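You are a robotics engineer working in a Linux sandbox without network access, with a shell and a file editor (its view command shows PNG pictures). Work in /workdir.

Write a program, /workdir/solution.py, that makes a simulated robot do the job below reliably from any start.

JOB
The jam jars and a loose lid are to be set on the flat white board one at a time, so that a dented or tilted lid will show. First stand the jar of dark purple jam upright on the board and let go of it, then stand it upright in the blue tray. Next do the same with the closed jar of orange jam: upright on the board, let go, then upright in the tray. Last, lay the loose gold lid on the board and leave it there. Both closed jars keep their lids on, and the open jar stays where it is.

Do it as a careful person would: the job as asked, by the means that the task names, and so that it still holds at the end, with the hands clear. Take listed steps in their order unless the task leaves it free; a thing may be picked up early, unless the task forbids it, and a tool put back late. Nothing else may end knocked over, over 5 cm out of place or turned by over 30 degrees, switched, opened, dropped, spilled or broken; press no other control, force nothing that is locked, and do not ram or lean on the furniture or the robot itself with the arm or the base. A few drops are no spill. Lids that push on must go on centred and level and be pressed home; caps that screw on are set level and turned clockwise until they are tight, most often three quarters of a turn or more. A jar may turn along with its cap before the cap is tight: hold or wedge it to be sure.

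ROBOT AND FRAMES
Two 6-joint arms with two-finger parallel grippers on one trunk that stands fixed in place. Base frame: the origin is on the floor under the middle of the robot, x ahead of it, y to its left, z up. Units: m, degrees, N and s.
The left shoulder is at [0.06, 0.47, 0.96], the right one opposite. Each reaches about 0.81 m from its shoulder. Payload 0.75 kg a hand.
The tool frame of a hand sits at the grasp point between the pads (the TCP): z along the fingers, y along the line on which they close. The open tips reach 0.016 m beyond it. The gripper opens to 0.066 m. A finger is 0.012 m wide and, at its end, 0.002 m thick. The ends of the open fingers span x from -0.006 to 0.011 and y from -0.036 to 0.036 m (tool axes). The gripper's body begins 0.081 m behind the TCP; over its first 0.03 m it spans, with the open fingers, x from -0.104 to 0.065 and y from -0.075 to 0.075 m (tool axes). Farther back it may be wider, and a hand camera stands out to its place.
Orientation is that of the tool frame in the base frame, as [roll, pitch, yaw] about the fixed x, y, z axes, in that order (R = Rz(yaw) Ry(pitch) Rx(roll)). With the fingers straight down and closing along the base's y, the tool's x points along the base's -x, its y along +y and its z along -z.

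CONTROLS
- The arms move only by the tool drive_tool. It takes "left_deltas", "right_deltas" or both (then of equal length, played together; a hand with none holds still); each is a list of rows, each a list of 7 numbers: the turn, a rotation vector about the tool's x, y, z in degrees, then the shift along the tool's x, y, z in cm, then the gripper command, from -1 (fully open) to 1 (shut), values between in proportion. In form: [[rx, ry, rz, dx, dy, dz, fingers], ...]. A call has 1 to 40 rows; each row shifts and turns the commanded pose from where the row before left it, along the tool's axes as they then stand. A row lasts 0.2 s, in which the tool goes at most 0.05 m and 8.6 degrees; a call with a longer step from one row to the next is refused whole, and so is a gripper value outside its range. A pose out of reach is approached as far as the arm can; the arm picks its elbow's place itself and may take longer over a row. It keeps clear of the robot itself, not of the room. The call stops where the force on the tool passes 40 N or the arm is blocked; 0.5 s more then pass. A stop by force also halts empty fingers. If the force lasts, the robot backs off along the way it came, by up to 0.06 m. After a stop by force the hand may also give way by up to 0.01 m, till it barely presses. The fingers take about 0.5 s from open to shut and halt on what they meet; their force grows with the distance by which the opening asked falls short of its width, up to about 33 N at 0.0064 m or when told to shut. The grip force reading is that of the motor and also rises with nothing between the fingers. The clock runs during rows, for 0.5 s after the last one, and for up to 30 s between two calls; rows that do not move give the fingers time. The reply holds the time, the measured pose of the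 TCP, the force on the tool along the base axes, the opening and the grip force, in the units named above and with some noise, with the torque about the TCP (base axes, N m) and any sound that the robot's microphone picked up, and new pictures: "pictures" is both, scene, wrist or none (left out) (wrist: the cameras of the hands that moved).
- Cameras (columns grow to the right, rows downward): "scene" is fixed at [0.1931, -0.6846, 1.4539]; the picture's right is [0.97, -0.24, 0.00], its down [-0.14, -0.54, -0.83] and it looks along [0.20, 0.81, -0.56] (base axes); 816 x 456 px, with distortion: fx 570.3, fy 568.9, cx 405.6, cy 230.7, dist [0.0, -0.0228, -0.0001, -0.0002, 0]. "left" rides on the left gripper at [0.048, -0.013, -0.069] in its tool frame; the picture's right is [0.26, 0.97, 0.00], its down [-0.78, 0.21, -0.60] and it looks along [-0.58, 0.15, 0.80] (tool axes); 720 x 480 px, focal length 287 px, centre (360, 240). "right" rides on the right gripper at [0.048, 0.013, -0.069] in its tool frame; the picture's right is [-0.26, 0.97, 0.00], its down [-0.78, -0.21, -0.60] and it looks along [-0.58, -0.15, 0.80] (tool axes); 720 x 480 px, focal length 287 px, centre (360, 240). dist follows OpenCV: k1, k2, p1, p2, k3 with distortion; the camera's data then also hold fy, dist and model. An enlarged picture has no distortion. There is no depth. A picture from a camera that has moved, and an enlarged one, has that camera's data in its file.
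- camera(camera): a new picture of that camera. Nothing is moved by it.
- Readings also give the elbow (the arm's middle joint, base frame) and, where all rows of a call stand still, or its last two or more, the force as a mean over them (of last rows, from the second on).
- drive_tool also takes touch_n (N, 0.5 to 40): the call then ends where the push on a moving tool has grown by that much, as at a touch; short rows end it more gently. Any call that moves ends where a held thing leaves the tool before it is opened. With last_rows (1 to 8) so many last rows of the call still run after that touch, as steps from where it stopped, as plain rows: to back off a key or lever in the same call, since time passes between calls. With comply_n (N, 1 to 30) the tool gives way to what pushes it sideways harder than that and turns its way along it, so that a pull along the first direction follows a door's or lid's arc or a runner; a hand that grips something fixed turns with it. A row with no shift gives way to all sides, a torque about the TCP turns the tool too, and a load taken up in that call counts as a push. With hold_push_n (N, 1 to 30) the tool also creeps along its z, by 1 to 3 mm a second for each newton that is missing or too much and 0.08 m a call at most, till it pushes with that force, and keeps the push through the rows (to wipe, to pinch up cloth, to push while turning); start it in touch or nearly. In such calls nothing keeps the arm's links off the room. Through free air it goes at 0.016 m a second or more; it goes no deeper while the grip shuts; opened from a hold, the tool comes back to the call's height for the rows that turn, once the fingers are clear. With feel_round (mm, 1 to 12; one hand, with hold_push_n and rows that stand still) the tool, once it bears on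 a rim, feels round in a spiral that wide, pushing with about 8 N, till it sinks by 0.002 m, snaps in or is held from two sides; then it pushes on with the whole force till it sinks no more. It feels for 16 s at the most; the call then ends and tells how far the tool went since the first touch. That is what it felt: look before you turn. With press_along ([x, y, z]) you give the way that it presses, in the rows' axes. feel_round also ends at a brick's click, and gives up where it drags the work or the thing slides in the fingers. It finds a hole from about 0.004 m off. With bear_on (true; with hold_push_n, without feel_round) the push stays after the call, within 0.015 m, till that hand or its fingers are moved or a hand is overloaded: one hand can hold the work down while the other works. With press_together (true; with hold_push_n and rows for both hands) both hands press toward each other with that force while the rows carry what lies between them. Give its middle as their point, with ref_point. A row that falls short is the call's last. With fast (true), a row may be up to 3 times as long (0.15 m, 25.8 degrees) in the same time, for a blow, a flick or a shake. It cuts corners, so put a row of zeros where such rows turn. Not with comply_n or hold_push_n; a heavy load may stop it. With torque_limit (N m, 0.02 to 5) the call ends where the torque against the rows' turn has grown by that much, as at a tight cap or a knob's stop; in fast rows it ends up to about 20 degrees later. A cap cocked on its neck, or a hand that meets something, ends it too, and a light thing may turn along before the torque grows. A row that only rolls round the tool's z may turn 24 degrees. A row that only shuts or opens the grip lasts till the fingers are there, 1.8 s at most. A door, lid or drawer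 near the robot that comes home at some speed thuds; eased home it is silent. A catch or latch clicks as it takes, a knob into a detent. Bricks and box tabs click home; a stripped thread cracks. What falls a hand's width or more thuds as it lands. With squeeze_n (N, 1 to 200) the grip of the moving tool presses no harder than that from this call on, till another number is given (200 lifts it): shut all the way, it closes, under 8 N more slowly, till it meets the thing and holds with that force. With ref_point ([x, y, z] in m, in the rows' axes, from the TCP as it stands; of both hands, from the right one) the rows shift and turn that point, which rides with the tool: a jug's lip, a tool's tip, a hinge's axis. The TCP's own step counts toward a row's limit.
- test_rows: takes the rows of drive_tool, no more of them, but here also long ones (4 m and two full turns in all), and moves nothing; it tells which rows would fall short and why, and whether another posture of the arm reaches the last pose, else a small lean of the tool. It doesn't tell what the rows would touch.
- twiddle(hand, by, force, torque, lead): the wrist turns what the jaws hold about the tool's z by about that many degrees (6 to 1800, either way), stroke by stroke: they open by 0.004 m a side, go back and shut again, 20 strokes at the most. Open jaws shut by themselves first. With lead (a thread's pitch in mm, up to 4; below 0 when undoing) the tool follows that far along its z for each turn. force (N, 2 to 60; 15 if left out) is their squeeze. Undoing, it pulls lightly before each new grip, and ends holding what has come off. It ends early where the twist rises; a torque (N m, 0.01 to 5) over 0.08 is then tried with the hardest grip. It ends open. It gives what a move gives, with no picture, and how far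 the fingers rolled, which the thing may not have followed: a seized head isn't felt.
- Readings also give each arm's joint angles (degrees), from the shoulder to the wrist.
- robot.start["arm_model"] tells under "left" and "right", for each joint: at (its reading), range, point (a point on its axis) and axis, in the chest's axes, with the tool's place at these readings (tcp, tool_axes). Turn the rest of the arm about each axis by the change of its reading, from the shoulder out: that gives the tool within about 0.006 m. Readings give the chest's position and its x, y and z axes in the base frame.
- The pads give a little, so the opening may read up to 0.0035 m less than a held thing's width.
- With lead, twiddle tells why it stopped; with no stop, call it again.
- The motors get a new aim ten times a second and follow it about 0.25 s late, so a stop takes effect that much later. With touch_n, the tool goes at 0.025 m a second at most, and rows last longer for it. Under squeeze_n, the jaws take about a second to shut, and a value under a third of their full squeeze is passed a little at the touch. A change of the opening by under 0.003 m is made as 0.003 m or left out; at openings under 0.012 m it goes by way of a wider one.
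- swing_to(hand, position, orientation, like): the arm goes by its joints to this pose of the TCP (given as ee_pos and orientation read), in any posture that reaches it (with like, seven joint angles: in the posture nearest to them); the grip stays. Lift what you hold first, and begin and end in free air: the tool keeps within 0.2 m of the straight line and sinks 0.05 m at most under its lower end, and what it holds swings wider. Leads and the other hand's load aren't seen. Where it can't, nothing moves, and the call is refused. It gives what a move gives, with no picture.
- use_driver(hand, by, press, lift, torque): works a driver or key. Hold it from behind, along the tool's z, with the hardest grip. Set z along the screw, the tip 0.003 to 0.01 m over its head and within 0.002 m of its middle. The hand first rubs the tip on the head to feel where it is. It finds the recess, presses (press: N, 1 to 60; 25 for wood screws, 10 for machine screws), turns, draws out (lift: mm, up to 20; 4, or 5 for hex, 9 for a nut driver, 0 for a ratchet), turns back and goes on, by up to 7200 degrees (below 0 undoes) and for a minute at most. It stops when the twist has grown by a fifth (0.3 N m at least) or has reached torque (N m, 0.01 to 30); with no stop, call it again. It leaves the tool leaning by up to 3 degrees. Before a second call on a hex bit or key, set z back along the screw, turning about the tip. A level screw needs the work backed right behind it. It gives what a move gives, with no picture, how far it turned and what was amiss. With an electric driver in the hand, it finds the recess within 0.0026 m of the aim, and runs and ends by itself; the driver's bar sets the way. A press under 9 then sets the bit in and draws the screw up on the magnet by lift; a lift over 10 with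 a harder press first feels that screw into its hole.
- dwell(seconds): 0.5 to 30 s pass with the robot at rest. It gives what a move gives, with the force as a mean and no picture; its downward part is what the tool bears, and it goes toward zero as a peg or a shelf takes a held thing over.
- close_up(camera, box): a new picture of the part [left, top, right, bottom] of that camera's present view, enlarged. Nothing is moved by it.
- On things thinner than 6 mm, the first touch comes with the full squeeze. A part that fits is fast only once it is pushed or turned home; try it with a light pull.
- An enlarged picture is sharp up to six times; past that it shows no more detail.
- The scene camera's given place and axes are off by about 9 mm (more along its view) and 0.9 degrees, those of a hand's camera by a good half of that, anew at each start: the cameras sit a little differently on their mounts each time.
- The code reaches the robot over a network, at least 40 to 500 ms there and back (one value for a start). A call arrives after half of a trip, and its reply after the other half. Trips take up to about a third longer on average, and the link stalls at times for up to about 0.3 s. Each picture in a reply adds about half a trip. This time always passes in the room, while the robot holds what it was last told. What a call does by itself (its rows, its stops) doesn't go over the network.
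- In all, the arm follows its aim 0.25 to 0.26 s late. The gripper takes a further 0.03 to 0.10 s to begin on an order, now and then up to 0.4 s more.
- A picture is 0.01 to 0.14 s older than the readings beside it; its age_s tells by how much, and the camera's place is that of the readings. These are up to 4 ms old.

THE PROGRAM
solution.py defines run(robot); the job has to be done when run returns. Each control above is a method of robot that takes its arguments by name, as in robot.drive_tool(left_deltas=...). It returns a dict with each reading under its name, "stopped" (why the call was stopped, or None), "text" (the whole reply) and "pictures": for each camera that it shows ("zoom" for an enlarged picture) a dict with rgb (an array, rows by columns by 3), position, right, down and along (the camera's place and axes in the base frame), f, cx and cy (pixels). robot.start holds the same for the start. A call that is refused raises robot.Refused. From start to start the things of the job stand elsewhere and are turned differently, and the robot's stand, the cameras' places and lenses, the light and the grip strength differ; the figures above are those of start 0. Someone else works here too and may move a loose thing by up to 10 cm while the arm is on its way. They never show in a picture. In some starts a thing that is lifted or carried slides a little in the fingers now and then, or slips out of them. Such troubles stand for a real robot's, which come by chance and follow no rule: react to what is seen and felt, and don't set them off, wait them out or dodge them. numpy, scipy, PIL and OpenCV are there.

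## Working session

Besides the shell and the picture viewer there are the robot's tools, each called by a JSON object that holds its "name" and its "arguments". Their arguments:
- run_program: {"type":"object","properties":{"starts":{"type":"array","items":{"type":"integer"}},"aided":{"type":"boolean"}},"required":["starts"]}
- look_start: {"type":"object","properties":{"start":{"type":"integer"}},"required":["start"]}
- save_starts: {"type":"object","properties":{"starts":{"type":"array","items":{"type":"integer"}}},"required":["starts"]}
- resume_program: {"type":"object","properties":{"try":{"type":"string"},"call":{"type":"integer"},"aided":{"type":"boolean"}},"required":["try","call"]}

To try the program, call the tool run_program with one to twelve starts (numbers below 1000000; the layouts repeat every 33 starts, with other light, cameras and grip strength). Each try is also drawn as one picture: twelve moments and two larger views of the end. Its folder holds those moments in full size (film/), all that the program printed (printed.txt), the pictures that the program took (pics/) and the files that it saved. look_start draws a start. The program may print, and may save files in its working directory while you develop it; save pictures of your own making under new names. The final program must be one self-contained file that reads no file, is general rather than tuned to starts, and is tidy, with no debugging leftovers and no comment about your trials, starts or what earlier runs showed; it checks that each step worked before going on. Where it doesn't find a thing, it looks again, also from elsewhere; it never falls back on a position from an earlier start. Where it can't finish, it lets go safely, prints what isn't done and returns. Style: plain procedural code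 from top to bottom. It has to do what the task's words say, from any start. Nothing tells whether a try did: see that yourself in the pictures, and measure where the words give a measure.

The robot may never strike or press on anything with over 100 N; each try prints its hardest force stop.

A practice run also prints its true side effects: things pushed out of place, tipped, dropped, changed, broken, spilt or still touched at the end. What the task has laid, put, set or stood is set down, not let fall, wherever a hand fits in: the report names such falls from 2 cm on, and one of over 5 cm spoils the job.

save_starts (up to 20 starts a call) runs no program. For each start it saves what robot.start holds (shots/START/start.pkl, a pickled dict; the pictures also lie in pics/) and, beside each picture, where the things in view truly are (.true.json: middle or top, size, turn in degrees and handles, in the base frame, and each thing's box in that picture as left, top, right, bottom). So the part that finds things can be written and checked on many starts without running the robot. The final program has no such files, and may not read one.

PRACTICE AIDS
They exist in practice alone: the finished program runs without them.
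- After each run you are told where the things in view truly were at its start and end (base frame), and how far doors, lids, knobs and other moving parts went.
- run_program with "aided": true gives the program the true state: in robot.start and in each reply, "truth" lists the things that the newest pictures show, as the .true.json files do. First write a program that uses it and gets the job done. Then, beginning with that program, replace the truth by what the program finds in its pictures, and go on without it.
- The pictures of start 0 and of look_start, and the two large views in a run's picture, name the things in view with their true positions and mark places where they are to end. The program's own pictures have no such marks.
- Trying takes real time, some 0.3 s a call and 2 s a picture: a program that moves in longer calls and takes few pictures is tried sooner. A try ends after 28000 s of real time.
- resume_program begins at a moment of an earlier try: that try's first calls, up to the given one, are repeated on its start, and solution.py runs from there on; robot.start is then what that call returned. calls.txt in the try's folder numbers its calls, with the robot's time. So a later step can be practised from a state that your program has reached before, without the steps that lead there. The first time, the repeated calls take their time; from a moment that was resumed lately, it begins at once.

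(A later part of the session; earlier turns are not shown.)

```bash
cd /workdir && cat dev/vision.py
```

```text
import cv2
import numpy as np
from scipy.ndimage import map_coordinates, maximum_filter1d
from scipy.optimize import least_squares, minimize
from scipy.spatial.distance import cdist
from scipy.spatial.transform import Rotation

COUNTER_Z = 0.839
LID_RADIUS, LID_HEIGHT = 0.0305, 0.014
JAR_RADIUS, JAR_LID_Z = 0.036, 0.100
BOARD_SIZE = np.array([0.144, 0.083, 0.016])
TRAY_SIZE = np.array([0.200, 0.260, 0.040])
FINGER_TIP = np.array([[13.8, 45.4, -8.8], [9.1, 33.4, 16.2], [-1.0, 33.1, 15.6], [-9.9, 35.5, -9.4]]) / 1000
OPEN_GAP = 0.066
NEAR = 0.135
UP = np.array([0.0, 0.0, 1.0])


def turn(vector):
    return Rotation.from_rotvec(vector).as_matrix()


def tool_pose(reading, hand):
    axes = Rotation.from_euler("xyz", reading[hand + "_orientation"], degrees=True).as_matrix()
    return np.array(reading[hand + "_ee_pos"], float), axes


def make_view(picture, reading, hand, mount):
    rgb = picture["rgb"].astype(np.float32)
    sample = rgb[: rgb.shape[0] // 2 : 3, ::3].reshape(-1, 3)
    pale = sample[(sample.max(1) < 250) & (sample.min(1) > 0.5 * sample.max(1))]
    if len(pale) < 50:
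        pale = sample
    white = np.median(pale[pale.sum(1) >= np.percentile(pale.sum(1), 60)], axis=0) + 1
    tcp, tool = tool_pose(reading, hand)
    u, _, vt = np.linalg.svd(np.array([picture["right"], picture["down"], picture["along"]], float))
    return {"colour": rgb / white, "position": np.array(picture["position"]) + tool @ mount, "axes": u @ vt,
            "f": picture["f"], "centre": np.array([picture["cx"], picture["cy"]]),
            "tcp": tcp, "tool": tool, "gap": reading[hand + "_finger_gap"]}


def project(view, points):
    local = (points - view["position"]) @ view["axes"].T
    return view["f"] * local[..., :2] / np.maximum(local[..., 2:], 0.005) + view["centre"]


def rays(view, pixels):
    flat = (np.asarray(pixels, float) - view["centre"]) / view["f"]
    return np.concatenate([flat, np.ones(flat.shape[:-1] + (1,))], axis=-1) @ view["axes"]


def on_level(view, pixels, z):
    direction = rays(view, pixels)
    return view["position"] + direction * (z - view["position"][2]) / np.minimum(direction[..., 2:], -0.02)


def sample(image, pixels):
    return map_coordinates(image, [pixels[..., 1] - 0.5, pixels[..., 0] - 0.5], order=1, mode="nearest")


def finger_outlines(view):
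    """Pixels of both fingertips' outlines: along one edge, across the end and back along the other edge."""
    tip = FINGER_TIP + [0, (view["gap"] - OPEN_GAP) / 2, 0]
    return [project(view, view["tcp"] + (tip * [1, side, 1]) @ view["tool"].T) for side in (-1, 1)]


def free_pixels(view, margin=4):
    """Where the picture shows the room, and not the fingers or its own border."""
    free = np.zeros(view["colour"].shape[:2], np.uint8)
    free[2:-2, 2:-2] = 1
    for a2, a, b, b2 in finger_outlines(view):
        outline = np.int32([a + 12 * (a2 - a), a, b, b + 12 * (b2 - b)])
        cv2.fillPoly(free, [outline], 0)
        cv2.polylines(free, [outline], True, 0, 2 * margin)
    return free


def hue_saturation_value(view, blur=0.9):
    smooth = cv2.GaussianBlur(view["colour"], (0, 0), blur)
    r, g, b = smooth[..., 0], smooth[..., 1], smooth[..., 2]
    value = smooth.max(2)
    return np.degrees(np.arctan2(np.sqrt(3) * (g - b), 2 * r - g - b)), (value - smooth.min(2)) / (value + 0.04), value


def colour_masks(view):
    hue, saturation, value = hue_saturation_value(view)
    free = free_pixels(view, 1) > 0
    masks = {"gold": (hue > 33) & (hue < 62) & (saturation > 0.33),
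             "orange": (hue > 5) & (hue <= 33) & (saturation > 0.42),
             "blue": (hue > -160) & (hue < -125) & (saturation > 0.35),
             "purple": (hue > -125) & (hue < -20) & (saturation > 0.12) & (value < 0.6)}
    return {name: (mask & free).astype(np.uint8) for name, mask in masks.items()}


def goldness(view, near):
    """How much each pixel looks like a gold lid, from 0 to 1. The top of a near lid may mirror grey, and is filled in."""
    hue, saturation, _ = hue_saturation_value(view, 1.5 if near else 0.9)
    gold = np.interp(hue, (29, 37, 60, 75), (0, 1, 1, 0)) * np.interp(saturation, (0.14, 0.42), (0, 1))
    return cv2.morphologyEx(gold, cv2.MORPH_CLOSE, np.ones((25, 1))) if near else gold


def edge_samples(corners, counts):
    """Points along a polyline, and their unit normals that point away from its middle."""
    points, normals = [], []
    for a, b, count in zip(corners[:-1], corners[1:], counts):
        normal = np.array([b[1] - a[1], a[0] - b[0]]) / (np.linalg.norm(b - a) + 1e-9)
        normal *= np.sign(normal @ ((a + b) / 2 - corners.mean(0)))
        points.append(a + np.linspace(0.12, 0.88, count)[:, None] * (b - a))
        normals.append(np.tile(normal, (count, 1)))
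    return np.concatenate(points), np.concatenate(normals)


def calibrate_mount(views):
    """Shift of a camera on its mount (tool axes), from where its own fingertips show; and the share of them seen."""
    view = views[0]
    bright = np.max([v["colour"].mean(2) for v in views], axis=0)
    bright = cv2.GaussianBlur(bright, (0, 0), 1.0)

    def outline(shift):
        shifted = dict(view, position=view["position"] + view["tool"] @ shift)
        parts = [edge_samples(corners, (12, 12, 12)) for corners in finger_outlines(shifted)]
        return np.concatenate([p[0] for p in parts]), np.concatenate([p[1] for p in parts])

    grid = np.mgrid[-48:49:2, -48:49:2].reshape(2, -1).T[:, None]
    logarithm = np.log(cv2.GaussianBlur(bright, (0, 0), 1.5) + 0.05)
    best = (-np.inf, None, None)
    for depth in np.arange(-0.014, 0.0141, 0.002):
        shift = depth * view["tool"].T @ view["axes"][2]
        points, normals = outline(shift)
        step = sample(logarithm, points + grid + 3 * normals) - sample(logarithm, points + grid - 3 * normals)
        score = np.clip(step, -0.5, 0.8).mean(1)
        if score.max() > best[0]:
            best = (score.max(), shift, points + grid[score.argmax()])
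    shift = least_squares(lambda s: (outline(s)[0] - best[2]).ravel(), best[1], x_scale=1e-3).x
    for reach in (5, 3, 2):
        points, normals = outline(shift)
        offsets = np.arange(-reach, reach + 0.1, 0.25)
        line = points[:, None] + offsets[:, None] * normals[:, None]
        rise = sample(bright, line + normals[:, None] / 2) - sample(bright, line - normals[:, None] / 2)
        weight = np.maximum(rise - 0.6 * rise.max(1, keepdims=True), 0) + 1e-9
        found = points + normals * ((weight @ offsets) / weight.sum(1))[:, None]
        clear = rise.max(1) > 0.02
        fit = least_squares(lambda s: np.r_[clear * np.sum((outline(s)[0] - found) * normals, 1), s], shift,
                            x_scale=1e-3, loss="cauchy", f_scale=0.7)
        shift = fit.x
    return shift, np.mean(clear & (np.abs(fit.fun[:-3]) < 2.0))


def ring(radius, z, count=40):
    angle = np.arange(count) * 2 * np.pi / count
    return np.stack([radius * np.cos(angle), radius * np.sin(angle), np.full(count, z)], 1)


def rectangle(size, z, radius=0.0):
    """Corners of a level rectangle about the origin, in order round it; with a radius they are rounded."""
    signs = np.array([[1, 1], [-1, 1], [-1, -1], [1, -1]])
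    corners = signs * (np.asarray(size[:2]) / 2 - radius)
    if radius:
        corners = (corners[:, None] + ring(radius, 0, 12)[:, :2]).reshape(-1, 2)
    return np.c_[corners, np.full(len(corners), z)]


LID_SHAPE = np.r_[ring(0.0294, -0.007), ring(0.0294, 0.0063), ring(0.0287, 0.007)]
TRAY_SHAPE = np.r_[rectangle(TRAY_SIZE, TRAY_SIZE[2], 0.012), rectangle(TRAY_SIZE - 0.008, 0.0, 0.012)]

# A closed jar as a stack of cones: depth under the lid's middle and radius at both ends, and what shows there.
GOLD, LID_TOP, JAM, GLASS = 1, 2, 3, 4
JAR_PARTS = ((-0.0071, 0.027, -0.007, 0.027, LID_TOP), (-0.007, 0.0294, 0.007, 0.0294, GOLD), (0.007, 0.026, 0.016, 0.026, GLASS),
             (0.016, 0.025, 0.024, 0.031, JAM), (0.024, 0.031, 0.04, 0.0345, JAM), (0.04, 0.036, 0.088, 0.036, GLASS),
             (0.088, 0.034, 0.098, 0.033, JAM))
JAR_RINGS = np.array([np.r_[ring(r0, -d0, 20), ring(r1, -d1, 20)] for d0, r0, d1, r1, _ in JAR_PARTS])


def beyond_outline(pixels, shape_pixels):
    """How far pixels lie outside the convex outline of a projected shape (below 0: inside)."""
    hull = shape_pixels[cv2.convexHull(shape_pixels.astype(np.float32), returnPoints=False)[:, 0]]
    side = np.roll(hull, -1, 0) - hull
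    normal = np.c_[side[:, 1], -side[:, 0]] / (np.linalg.norm(side, axis=1, keepdims=True) + 1e-9)
    return (pixels @ normal.T - np.sum(normal * hull, 1)).max(1)


def blob_outlines(view, mask, least_area, trim=3):
    """For each patch of a mask: its area and those points of its border that no finger hides."""
    mask = cv2.morphologyEx(mask, cv2.MORPH_OPEN, cv2.getStructuringElement(cv2.MORPH_ELLIPSE, (trim, trim)))
    free = free_pixels(view)
    for contour in cv2.findContours(mask, cv2.RETR_EXTERNAL, cv2.CHAIN_APPROX_NONE)[0]:
        border = contour[:, 0]
        border = border[free[border[:, 1], border[:, 0]] > 0]
        if cv2.contourArea(contour) >= least_area and len(border) >= 20:
            yield contour[:, 0] + 0.5, border[:: 1 + len(border) // 150] + 0.5


def lid_guesses(view, golds, free):
    """Range, pixel and place, best first, of level lids that would cover a gold patch with little gold round it."""
    circle = ring(0.0294, 0, 16)
    found = []
    for distance in 0.055 * 1.1 ** np.arange(29):
        gold, stride = golds[distance < NEAR], max(2, int(view["f"] * LID_RADIUS / distance / 7))
        pixels = np.argwhere((gold * free)[::stride, ::stride] > 0.5)[:, ::-1] * stride + 0.5
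        sight = rays(view, pixels)
        centres = view["position"] + distance * sight / np.linalg.norm(sight, axis=1, keepdims=True)
        likely = (np.abs(centres[:, 2] - COUNTER_Z - 0.1) < 0.15) & (centres[:, 0] > 0.15)
        pixels, centres, sight = pixels[likely, None], centres[likely], sight[likely]
        rim = centres[:, None] + circle + np.sign(sight @ circle.T)[..., None] * UP * LID_HEIGHT / 2
        spokes = project(view, rim) - pixels
        inner, outer = (pixels + share * spokes for share in (0.8, 1.2))
        shown = sample(free, inner) * sample(free, outer)
        contrast = (sample(gold, inner) + sample(gold, pixels + 0.4 * spokes)) / 2 - sample(gold, outer)
        score = np.mean(shown * contrast + 0.35 * (1 - shown), axis=1)
        found.append(np.c_[score + 0.3 * (distance < NEAR), np.full(len(score), distance), pixels[:, 0], centres][score > 0.5])
    found = np.concatenate(found)
    return found[np.argsort(-found[:, 0]), 1:]


def fit_lid(view, gold, free, centre):
    """Fits a lid's outline to the edge of the gold: its middle, its axis, and how much of the outline is borne out."""
    def shape(x):
        return project(view, LID_SHAPE @ turn([x[3], x[4], 0]).T + x[:3])

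    x = np.r_[centre, 0, 0]
    for reach in (0.1, 0.05, 0.025):
        hull = cv2.convexHull(shape(x).astype(np.float32))[:, 0]
        hull, size = np.r_[hull, hull[:1]], np.ptp(hull, axis=0).max()
        length = np.r_[0, np.cumsum(np.linalg.norm(np.diff(hull, axis=0), axis=1))]
        points = np.stack([np.interp(np.arange(72) / 72 * length[-1], length, hull[:, k]) for k in (0, 1)], 1)
        tangent = np.roll(points, -1, 0) - np.roll(points, 1, 0)
        normals = tangent[:, ::-1] * [1, -1] / (np.linalg.norm(tangent, axis=1, keepdims=True) + 1e-9)
        offsets = np.linspace(-1, 1, 41) * max(reach * size, 2.5)
        lines = points[:, None] + offsets[:, None] * normals[:, None]
        step = sum(sample(gold, lines - width * normals[:, None]) - sample(gold, lines + width * normals[:, None])
                   for width in (0.7, 1.5, 1.5 + size / 60)) / 3
        best = (step - 0.15 * np.linspace(-1, 1, 41) ** 2).argmax(1)
        border = lines[np.arange(72), best]
        between_fingers = abs((x[:3] - view["tcp"]) @ view["tool"][:, 1]) < 0.007
        shown = (sample(free, points) * sample(free, border) > 0.5) | between_fingers
        used = shown & (step[np.arange(72), best] > 0.25)
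        if used.sum() < 20:
            return None
        fit = least_squares(lambda x: np.r_[beyond_outline(border[used], shape(x)) + 0.5, x[3:] / 0.05], x, max_nfev=15,
                            x_scale=[1e-3] * 3 + [0.03] * 2, loss="cauchy", f_scale=0.5 + reach * size / 8)
        x = fit.x
    good = np.sum(np.abs(fit.fun[:-2]) < 1.3 + size / 100)
    return {"centre": x[:3], "axis": turn([x[3], x[4], 0]) @ UP, "fit": good / shown.sum(), "seen": good / 72}


def filled(view, points):
    mask = np.zeros(view["colour"].shape[:2], np.uint8)
    hull = cv2.convexHull(np.clip(project(view, points), -3000, 3000).astype(np.float32))
    cv2.fillConvexPoly(mask, np.int32(hull), 1)
    return (mask & free_pixels(view)) > 0


def jam_colour(view, masks, lid_centre):
    """Which jam shows in the jar under a lid, if any."""
    body = np.r_[ring(JAR_RADIUS - 0.003, -JAR_LID_Z + 0.005), ring(JAR_RADIUS - 0.003, -0.02)] + lid_centre
    region = filled(view, body) & ~filled(view, LID_SHAPE * 1.08 + lid_centre)
    if region.sum() < 60:
        return None
    orange, purple = masks["orange"][region].mean(), masks["purple"][region].mean()
    if orange > 0.15 and orange > 2 * purple:
        return "orange"
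    return "purple" if purple > 0.06 and purple > 2 * orange else None


def find_lids(view):
    """All gold lids in a view; 'kind' is purple or orange for a lid on a jar, loose for a low one, else None."""
    golds = {near: goldness(view, near) for near in (False, True)}
    free, masks, lids = free_pixels(view, 3).astype(np.float32), colour_masks(view), []
    guesses = lid_guesses(view, golds, free)
    for _ in range(10):
        if not len(guesses):
            break
        near, centre = guesses[0, 0] < NEAR, guesses[0, 3:]
        lid = fit_lid(view, golds[near], free, centre)
        if lid and lid["fit"] > 0.68 and lid["seen"] > 0.45 and -0.04 < lid["centre"][2] - COUNTER_Z < 0.25:
            lid["kind"] = "loose" if lid["centre"][2] < COUNTER_Z + 0.055 else jam_colour(view, masks, lid["centre"])
            lids.append(lid)
            centre, alike = lid["centre"], True
        else:
            alike = ((guesses[:, 0] < NEAR) == near) & (np.abs(np.log(guesses[:, 0] / guesses[0, 0])) < 0.25)
        covered = beyond_outline(guesses[:, 1:3], project(view, LID_SHAPE + centre)) < 1
        guesses = guesses[1:][~(covered & alike)[1:]]
    return lids


def jar_axes(axis):
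    """Axes whose z is a jar's own, from its base to its lid."""
    across = np.cross(axis, [0.31, 0.57, 0.76])
    across /= np.linalg.norm(across)
    return np.c_[across, np.cross(axis, across), axis]


def jar_evidence(view, name, known):
    """For each kind of surface of a jar, how much each pixel speaks for it; the known things count for nothing."""
    hue, saturation, _ = hue_saturation_value(view)
    gold, blue = goldness(view, False), colour_masks(view)["blue"]
    if name == "orange":
        jam = np.interp(hue, (0, 8, 29, 37), (0, 1, 1, 0)) * np.interp(saturation, (0.25, 0.5), (0, 1))
    else:
        dark = np.interp(cv2.blur(view["colour"][..., 1], (3, 3)), (0.4, 0.65), (1, 0))
        jam = dark * (1 - gold) * (1 - blue) * ((hue < 10) | (saturation < 0.3))
    free = free_pixels(view, 2)
    for points in known:
        free[filled(view, points)] = 0
    layers = [0 * gold, gold - 0.45, 0.7 * gold - 0.15, 0.5 * jam - 0.2, 0.25 * jam - 0.25 * blue - 0.02]
    return np.float32(np.stack([*layers, 1 + 0 * gold], 2) * free[..., None])


def jar_match(view, evidence, scale, centre, axis):
    """Paints a jar into a view, far parts first; for each kind of surface gives its evidence and its area in view."""
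    pixels = project(view, JAR_RINGS @ jar_axes(axis).T + centre) * scale
    low, high = (np.clip(bound(pixels, (0, 1)), 0, evidence.shape[1::-1]).astype(int) for bound in (np.min, np.max))
    patch = evidence[low[1]:high[1] + 1, low[0]:high[0] + 1]
    canvas = np.zeros(patch.shape[:2], np.uint8)
    depth = (centre - view["position"]) @ axis
    order = sorted(range(len(JAR_PARTS)), key=lambda k: -max(JAR_PARTS[k][0] - depth, depth - JAR_PARTS[k][2]))
    for k in order if canvas.size else ():
        hull = cv2.convexHull(np.float32(np.clip(pixels[k] - low - 0.5, -2000, 2000)))
        cv2.fillConvexPoly(canvas, np.int32(hull * 16), JAR_PARTS[k][4], shift=4)
    shown = np.take_along_axis(patch, canvas[..., None], 2)[..., 0]
    return [np.bincount(canvas.ravel(), weights.ravel(), 5) / scale ** 2 for weights in (shown, patch[..., 5])]


def foot_depth(axis):
    """How far below its lid's middle a jar's lowest point is."""
    return -(JAR_RINGS @ jar_axes(axis)[2]).min()


def fit_jar(view, evidence, centre, axis):
    """Fits a jar that stands, leans or lies: its lid's middle and its axis, or None if the view does not bear it out."""
    sight = centre - view["position"]
    width = 2 * LID_RADIUS * view["f"] / np.linalg.norm(sight)
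    scale = min(1.0, 90 / width)
    evidence = cv2.resize(evidence, None, fx=scale, fy=scale)
    steps = jar_axes(sight / np.linalg.norm(sight)) * [0.004, 0.004, 0.05 * np.linalg.norm(sight)]

    def pose(x):
        return centre + steps @ x[:3], turn(jar_axes(axis)[:, :2] @ x[3:] * 0.2) @ axis

    def misfit(x):
        place, direction = pose(x)
        hovering = max(abs(place[2] - foot_depth(direction) - COUNTER_Z - 0.006) - 0.008, 0)
        return (hovering / 0.08) ** 2 - jar_match(view, evidence, scale, place, direction)[0].sum() / width ** 2

    x = np.zeros(5)
    for size in (1.0, -0.5):
        x = minimize(misfit, x, method="Nelder-Mead", options={"initial_simplex": x + size * np.eye(6, 5), "maxfev": 180}).x
    centre, axis = pose(x)
    width = 2 * LID_RADIUS * view["f"] / np.linalg.norm(centre - view["position"])
    sums, areas = np.array(jar_match(view, evidence, scale, centre, axis)) / width ** 2
    if areas[GOLD] + areas[LID_TOP] < 0.17 or sums[GOLD] < 0.22 * areas[GOLD] or sums[LID_TOP] < 0 or sums[JAM] < -0.01:
        return None
    return {"centre": centre, "axis": axis, "score": sums.sum(), "jam": sums[JAM] + max(sums[GLASS], 0)}


def find_jar(view, evidence):
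    """Looks for a jar in any resting pose, starting from each patch of gold."""
    gold = cv2.morphologyEx(np.uint8(evidence[..., GOLD] > 0.1), cv2.MORPH_OPEN, np.ones((3, 3)))
    _, _, boxes, middles = cv2.connectedComponentsWithStats(gold)
    axes = [turn(UP * heading) @ turn([0, lean, 0]) @ UP
            for lean in np.radians([15, 40, 65, 90, 110]) for heading in np.radians(np.arange(0, 360, 20))]
    patches = [k for k in 1 + np.argsort(-boxes[1:, cv2.CC_STAT_AREA]) if boxes[k, cv2.CC_STAT_AREA] > 60
               and in_work_area(on_level(view, middles[k], COUNTER_Z + 0.06))]
    half, jars = cv2.resize(evidence, None, fx=0.5, fy=0.5), []
    for k in patches[:6]:
        guesses = [(on_level(view, middles[k] + 0.5, COUNTER_Z + foot_depth(axis)), axis) for axis in axes]
        scores = [jar_match(view, half, 0.5, *guess)[0].sum() for guess in guesses]
        jars += [fit_jar(view, evidence, *guesses[j]) for j in np.argsort(scores)[-2:]]
    return max((jar for jar in jars if jar and jar["jam"] > 0.06), key=lambda jar: jar["score"], default=None)


def placed(shape, pose):
    """Points of a shape that stands on the counter at (x, y, heading), raised by pose[3] and tipped by pose[4:]."""
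    tip = turn([pose[4], pose[5], 0]) if len(pose) > 3 else np.eye(3)
    rise = pose[3] if len(pose) > 3 else 0
    return shape @ (tip @ turn(UP * pose[2])).T + [pose[0], pose[1], COUNTER_Z + rise]


def find_tray(view, slack):
    """Pose of the blue tray; slack says how far (m) the counter may lie off where the view expects it."""
    patches = list(blob_outlines(view, colour_masks(view)["blue"], 400))
    patches = [(c, b) for c, b in patches if 0.25 < on_level(view, c.mean(0), COUNTER_Z + 0.02)[0] < 1.0
               and abs(on_level(view, c.mean(0), COUNTER_Z + 0.02)[1]) < 0.6]
    if not patches:
        return None
    contour, border = (np.concatenate(part) for part in zip(*patches))
    border = border[beyond_outline(border, contour) > -2.5]
    if len(border) < 30:
        return None
    floor = on_level(view, contour, COUNTER_Z + 0.02)[:, :2]
    middle, _, angle = cv2.minAreaRect(floor.astype(np.float32))

    def misfit(pose):
        outside = beyond_outline(border, project(view, placed(TRAY_SHAPE, pose))) + 0.5
        return np.r_[np.where(outside > 0, 2 * outside, outside), np.array(pose[3:]) * [3, 0.8, 0.8] / slack]

    fits = []
    for heading in np.radians(angle + np.array([0, 90])):
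        pose = np.r_[middle, heading, 0, 0, 0]
        for softness in (8, 1):
            fit = least_squares(misfit, pose, x_scale=[1e-3, 1e-3, 0.01, 1e-3, 0.01, 0.01], loss="cauchy",
                                f_scale=softness, max_nfev=25)
            pose = fit.x
        fits.append(fit)
    fit = min(fits, key=lambda f: f.cost)
    good = np.abs(fit.fun[:-3]) < 2.5
    inward = (on_level(view, border[good], COUNTER_Z + 0.02) - [*fit.x[:2], 0]) @ turn(UP * fit.x[2])
    sides = [np.sum((sign * inward[:, k] > TRAY_SIZE[k] / 2 - 0.035) & (np.abs(inward[:, 1 - k]) < TRAY_SIZE[1 - k] / 2 - 0.03))
             for k in (0, 1) for sign in (-1, 1)]
    if good.mean() < 0.65 or sorted(sides)[1] < 4:
        return None
    return {"pose": fit.x, "points": placed(rectangle(TRAY_SIZE, TRAY_SIZE[2]), fit.x), "whole": min(sides) >= 4}


def shade_and_cover(view):
    """Log brightness, where the view shows pale surfaces, and the picture's grain."""
    shade = np.log(view["colour"] + 0.03).mean(2)
    masks = colour_masks(view)
    dark = cv2.GaussianBlur(view["colour"].max(2), (0, 0), 1) < 0.3
    things = (dark | (masks["gold"] + masks["orange"] + masks["blue"] > 0)).astype(np.uint8)
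    things = cv2.dilate(cv2.morphologyEx(things, cv2.MORPH_OPEN, np.ones((13, 13), np.uint8)), np.ones((5, 5), np.uint8))
    pale = free_pixels(view) * (1 - things)
    detail = cv2.GaussianBlur(shade, (0, 0), 1) - cv2.GaussianBlur(shade, (0, 0), 2.5)
    return shade, pale.astype(np.float32), np.percentile(np.abs(detail[pale > 0]), 50) if pale.any() else 1.0


def board_candidates(view, shade, pale, grain, middle, half_width):
    """Poses at which a top view of the counter best shows the four edges of the board round a plain inside."""
    cell = 0.0015
    size = int(2 * (half_width + 0.09) / cell)
    half = np.round(BOARD_SIZE[:2] / 2 / cell).astype(int)
    taps = np.arange(-8, 9)
    kernel = sum(sign * taps * np.exp(-taps ** 2 / (2 * s * s)) / s ** 3 for sign, s in ((1, 1.0), (-1, 2.5))) * 0.9
    intrinsic = np.array([[view["f"], 0, view["centre"][0] - 0.5], [0, view["f"], view["centre"][1] - 0.5], [0, 0, 1]])
    found = []
    for heading in np.radians(np.arange(0, 180, 3)):
        axes = turn(UP * heading)
        origin = np.r_[middle, COUNTER_Z + BOARD_SIZE[2]] - (axes[:, 0] + axes[:, 1]) * cell * size / 2
        to_picture = intrinsic @ view["axes"] @ np.c_[axes[:, :2] * cell, origin - view["position"]]
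        top, shown = (cv2.warpPerspective(image, to_picture, (size, size), flags=cv2.WARP_INVERSE_MAP | cv2.INTER_LINEAR)
                      for image in (shade, pale))
        shown = cv2.erode(shown, np.ones((5, 5), np.uint8))
        sides, clutter = [], 0
        for k in (0, 1):
            order = slice(None, None, 1 - 2 * k)
            step = cv2.sepFilter2D(top, -1, *(kernel, np.ones(13) / 13)[order]) ** 2
            edge = step / (step + (1.2 * grain + 0.002) ** 2)
            clutter = clutter + cv2.blur(edge * shown + 0.35 * (1 - shown), tuple(int(n) for n in 2 * half - 14))
            line = cv2.blur(edge * shown + 0.4 * (1 - shown), (1, int(2 * half[1 - k] - 10))[order])
            line = cv2.dilate(line, np.ones((1, 5)[order], np.uint8))
            sides += [np.roll(line, sign * half[k], 1 - k) for sign in (-1, 1)]
        score = np.mean(sides, 0) + 0.5 * np.min(sides, 0) - 0.8 * clutter
        score = score[60:-60, 60:-60]
        row, column = np.unravel_index(score.argmax(), score.shape)
        found.append((score.max(), *(origin + axes @ [column + 60, row + 60, 0] * cell)[:2], heading))
    chosen = []
    for _, x, y, heading in sorted(found, reverse=True):
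        if all(np.hypot(x - c[0], y - c[1]) > 0.012 or abs(np.sin(heading - c[2])) > 0.2 for c in chosen):
            chosen.append(np.array([x, y, heading, 0, 0, 0]))
    return chosen[:3]


def fit_board(view, shade, pale, grain, pose, slack):
    """Fits the board's top face to the first edges met on the way out from its inside; gives each side's support."""
    along = np.linspace(0.06, 0.94, 60).reshape(5, 12, 1)

    def edges(x, z):
        corners = placed(rectangle(BOARD_SIZE, z), x)
        return project(view, corners[:, None, None] + along * (np.roll(corners, -1, 0) - corners)[:, None, None])

    for reach in (0.010, 0.005, 0.004):
        points = edges(pose, BOARD_SIZE[2])
        side = points[:, -1, -1] - points[:, 0, 0]
        normals = np.c_[side[:, 1], -side[:, 0]] / np.linalg.norm(side, axis=1, keepdims=True)
        normals *= np.sign(np.sum(normals * (points.mean((1, 2)) - points.mean((0, 1, 2))), 1, keepdims=True))
        span = max(3.0, reach * view["f"] / np.linalg.norm(view["position"] - [*pose[:2], COUNTER_Z]))
        offsets = np.arange(-span - 4, span + 4.1, 0.5)
        lines = points[:, :, :, None] + offsets[:, None] * normals[:, None, None, None]
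        profile = sample(cv2.GaussianBlur(shade, (0, 0), 0.7), lines).mean(2)
        step = np.abs((profile[..., 10:-6] - profile[..., 6:-10]) - (profile[..., 16:] - profile[..., :-16]) / 4)
        shown = sample(pale, lines[:, :, :, 4 : len(offsets) // 2 + 2]).min((2, 3)) > 0.5
        peak = step >= maximum_filter1d(step, 7, axis=2)
        peak &= (step > 2.2 * grain + 0.003) & (step > 0.12 * step.max(2, keepdims=True))
        peak[..., [0, -1]] = False
        used = peak.any(2) & shown
        found = points.mean(2) + offsets[8:-8][peak.argmax(2)][..., None] * normals[:, None]

        def misfit(x):
            top, bottom = (np.sum((found - edges(x, z).mean(2)) * normals[:, None], 2) for z in (BOARD_SIZE[2], 0))
            at_bottom = (bottom < top) & (np.abs(bottom) + 1 < np.abs(top))
            return np.r_[(np.where(at_bottom, np.hypot(bottom, 0.7), top) * used).ravel(), x[3:] * [0.7, 0.2, 0.2] / slack]

        fit = least_squares(misfit, pose, x_scale=[1e-3, 1e-3, 0.01, 1e-3, 0.01, 0.01], loss="cauchy", f_scale=0.7, max_nfev=25)
        pose = fit.x
    good = (used & (np.abs(fit.fun[:20].reshape(4, 5)) < 1.2)).sum(1)
    face = filled(view, placed(rectangle(BOARD_SIZE - 0.008, BOARD_SIZE[2]), pose))
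    face = (cv2.erode(face.astype(np.uint8), np.ones((7, 7), np.uint8)) * pale) > 0
    if face.sum() < 700 or abs(pose[3]) > 0.03 or np.abs(pose[4:]).max() > 0.14:
        return None
    detail = cv2.GaussianBlur(shade, (0, 0), 1) - cv2.GaussianBlur(shade, (0, 0), 2.5)
    marked = np.mean(np.abs(detail[face]) > 5 * grain + 0.006)
    if good.sum() < 11 or good.sum() < 0.7 * shown.sum() or np.sort(good)[1] < 2 or marked > 0.04:
        return None
    return {"pose": pose, "points": placed(rectangle(BOARD_SIZE, BOARD_SIZE[2]), pose), "whole": good.min() >= 2,
            "score": good.sum() - 0.5 * shown.sum() - 30 * marked}


def find_board(view, slack, middle=(0.42, 0.05), half_width=0.25):
    """Pose of the white board, looked for round a place."""
    images = shade_and_cover(view)
    fits = [fit_board(view, *images, pose, slack) for pose in board_candidates(view, *images, middle, half_width)]
    return max((fit for fit in fits if fit), key=lambda fit: fit["score"], default=None)


def find_open_jar(view, closed_jars):
    """Middle of the mouth of a jar of orange jam that is none of the closed ones."""
    mask = colour_masks(view)["orange"] * (view["colour"][..., 0] > 2.2 * view["colour"][..., 2])
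    for centre in closed_jars:
        mask[filled(view, np.r_[ring(0.046, -JAR_LID_Z), ring(0.046, 0.007)] + centre)] = 0
    mask = cv2.morphologyEx(cv2.morphologyEx(mask, cv2.MORPH_OPEN, np.ones((3, 3))), cv2.MORPH_CLOSE, np.ones((11, 11)))
    jam = np.r_[ring(0.033, 0.003), ring(0.033, 0.072), ring(0.026, 0.086)]
    best = None
    for contour, _ in blob_outlines(view, mask, 300):
        corners = cv2.convexHull(contour.astype(np.float32))[:, 0]

        def misfit(place):
            outside = beyond_outline(corners, project(view, placed(jam, [*place, 0])))
            return np.where(outside > 0, outside, 0.3 * outside)

        place = least_squares(misfit, on_level(view, contour.mean(0), COUNTER_Z + 0.045)[:2], x_scale=1e-3, max_nfev=20).x
        region = filled(view, placed(jam, [*place, 0]))
        whole = cv2.contourArea(cv2.convexHull(project(view, placed(jam, [*place, 0])).astype(np.float32)))
        share = mask[region].sum() / whole
        if in_work_area(place) and share > 0.4 and cv2.contourArea(corners) < 1.25 * whole and (not best or share > best[0]):
            best = (share, np.r_[place, COUNTER_Z + JAR_LID_Z])


def in_work_area(place):
    return 0.2 < place[0] < 0.85 and abs(place[1]) < 0.5
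```

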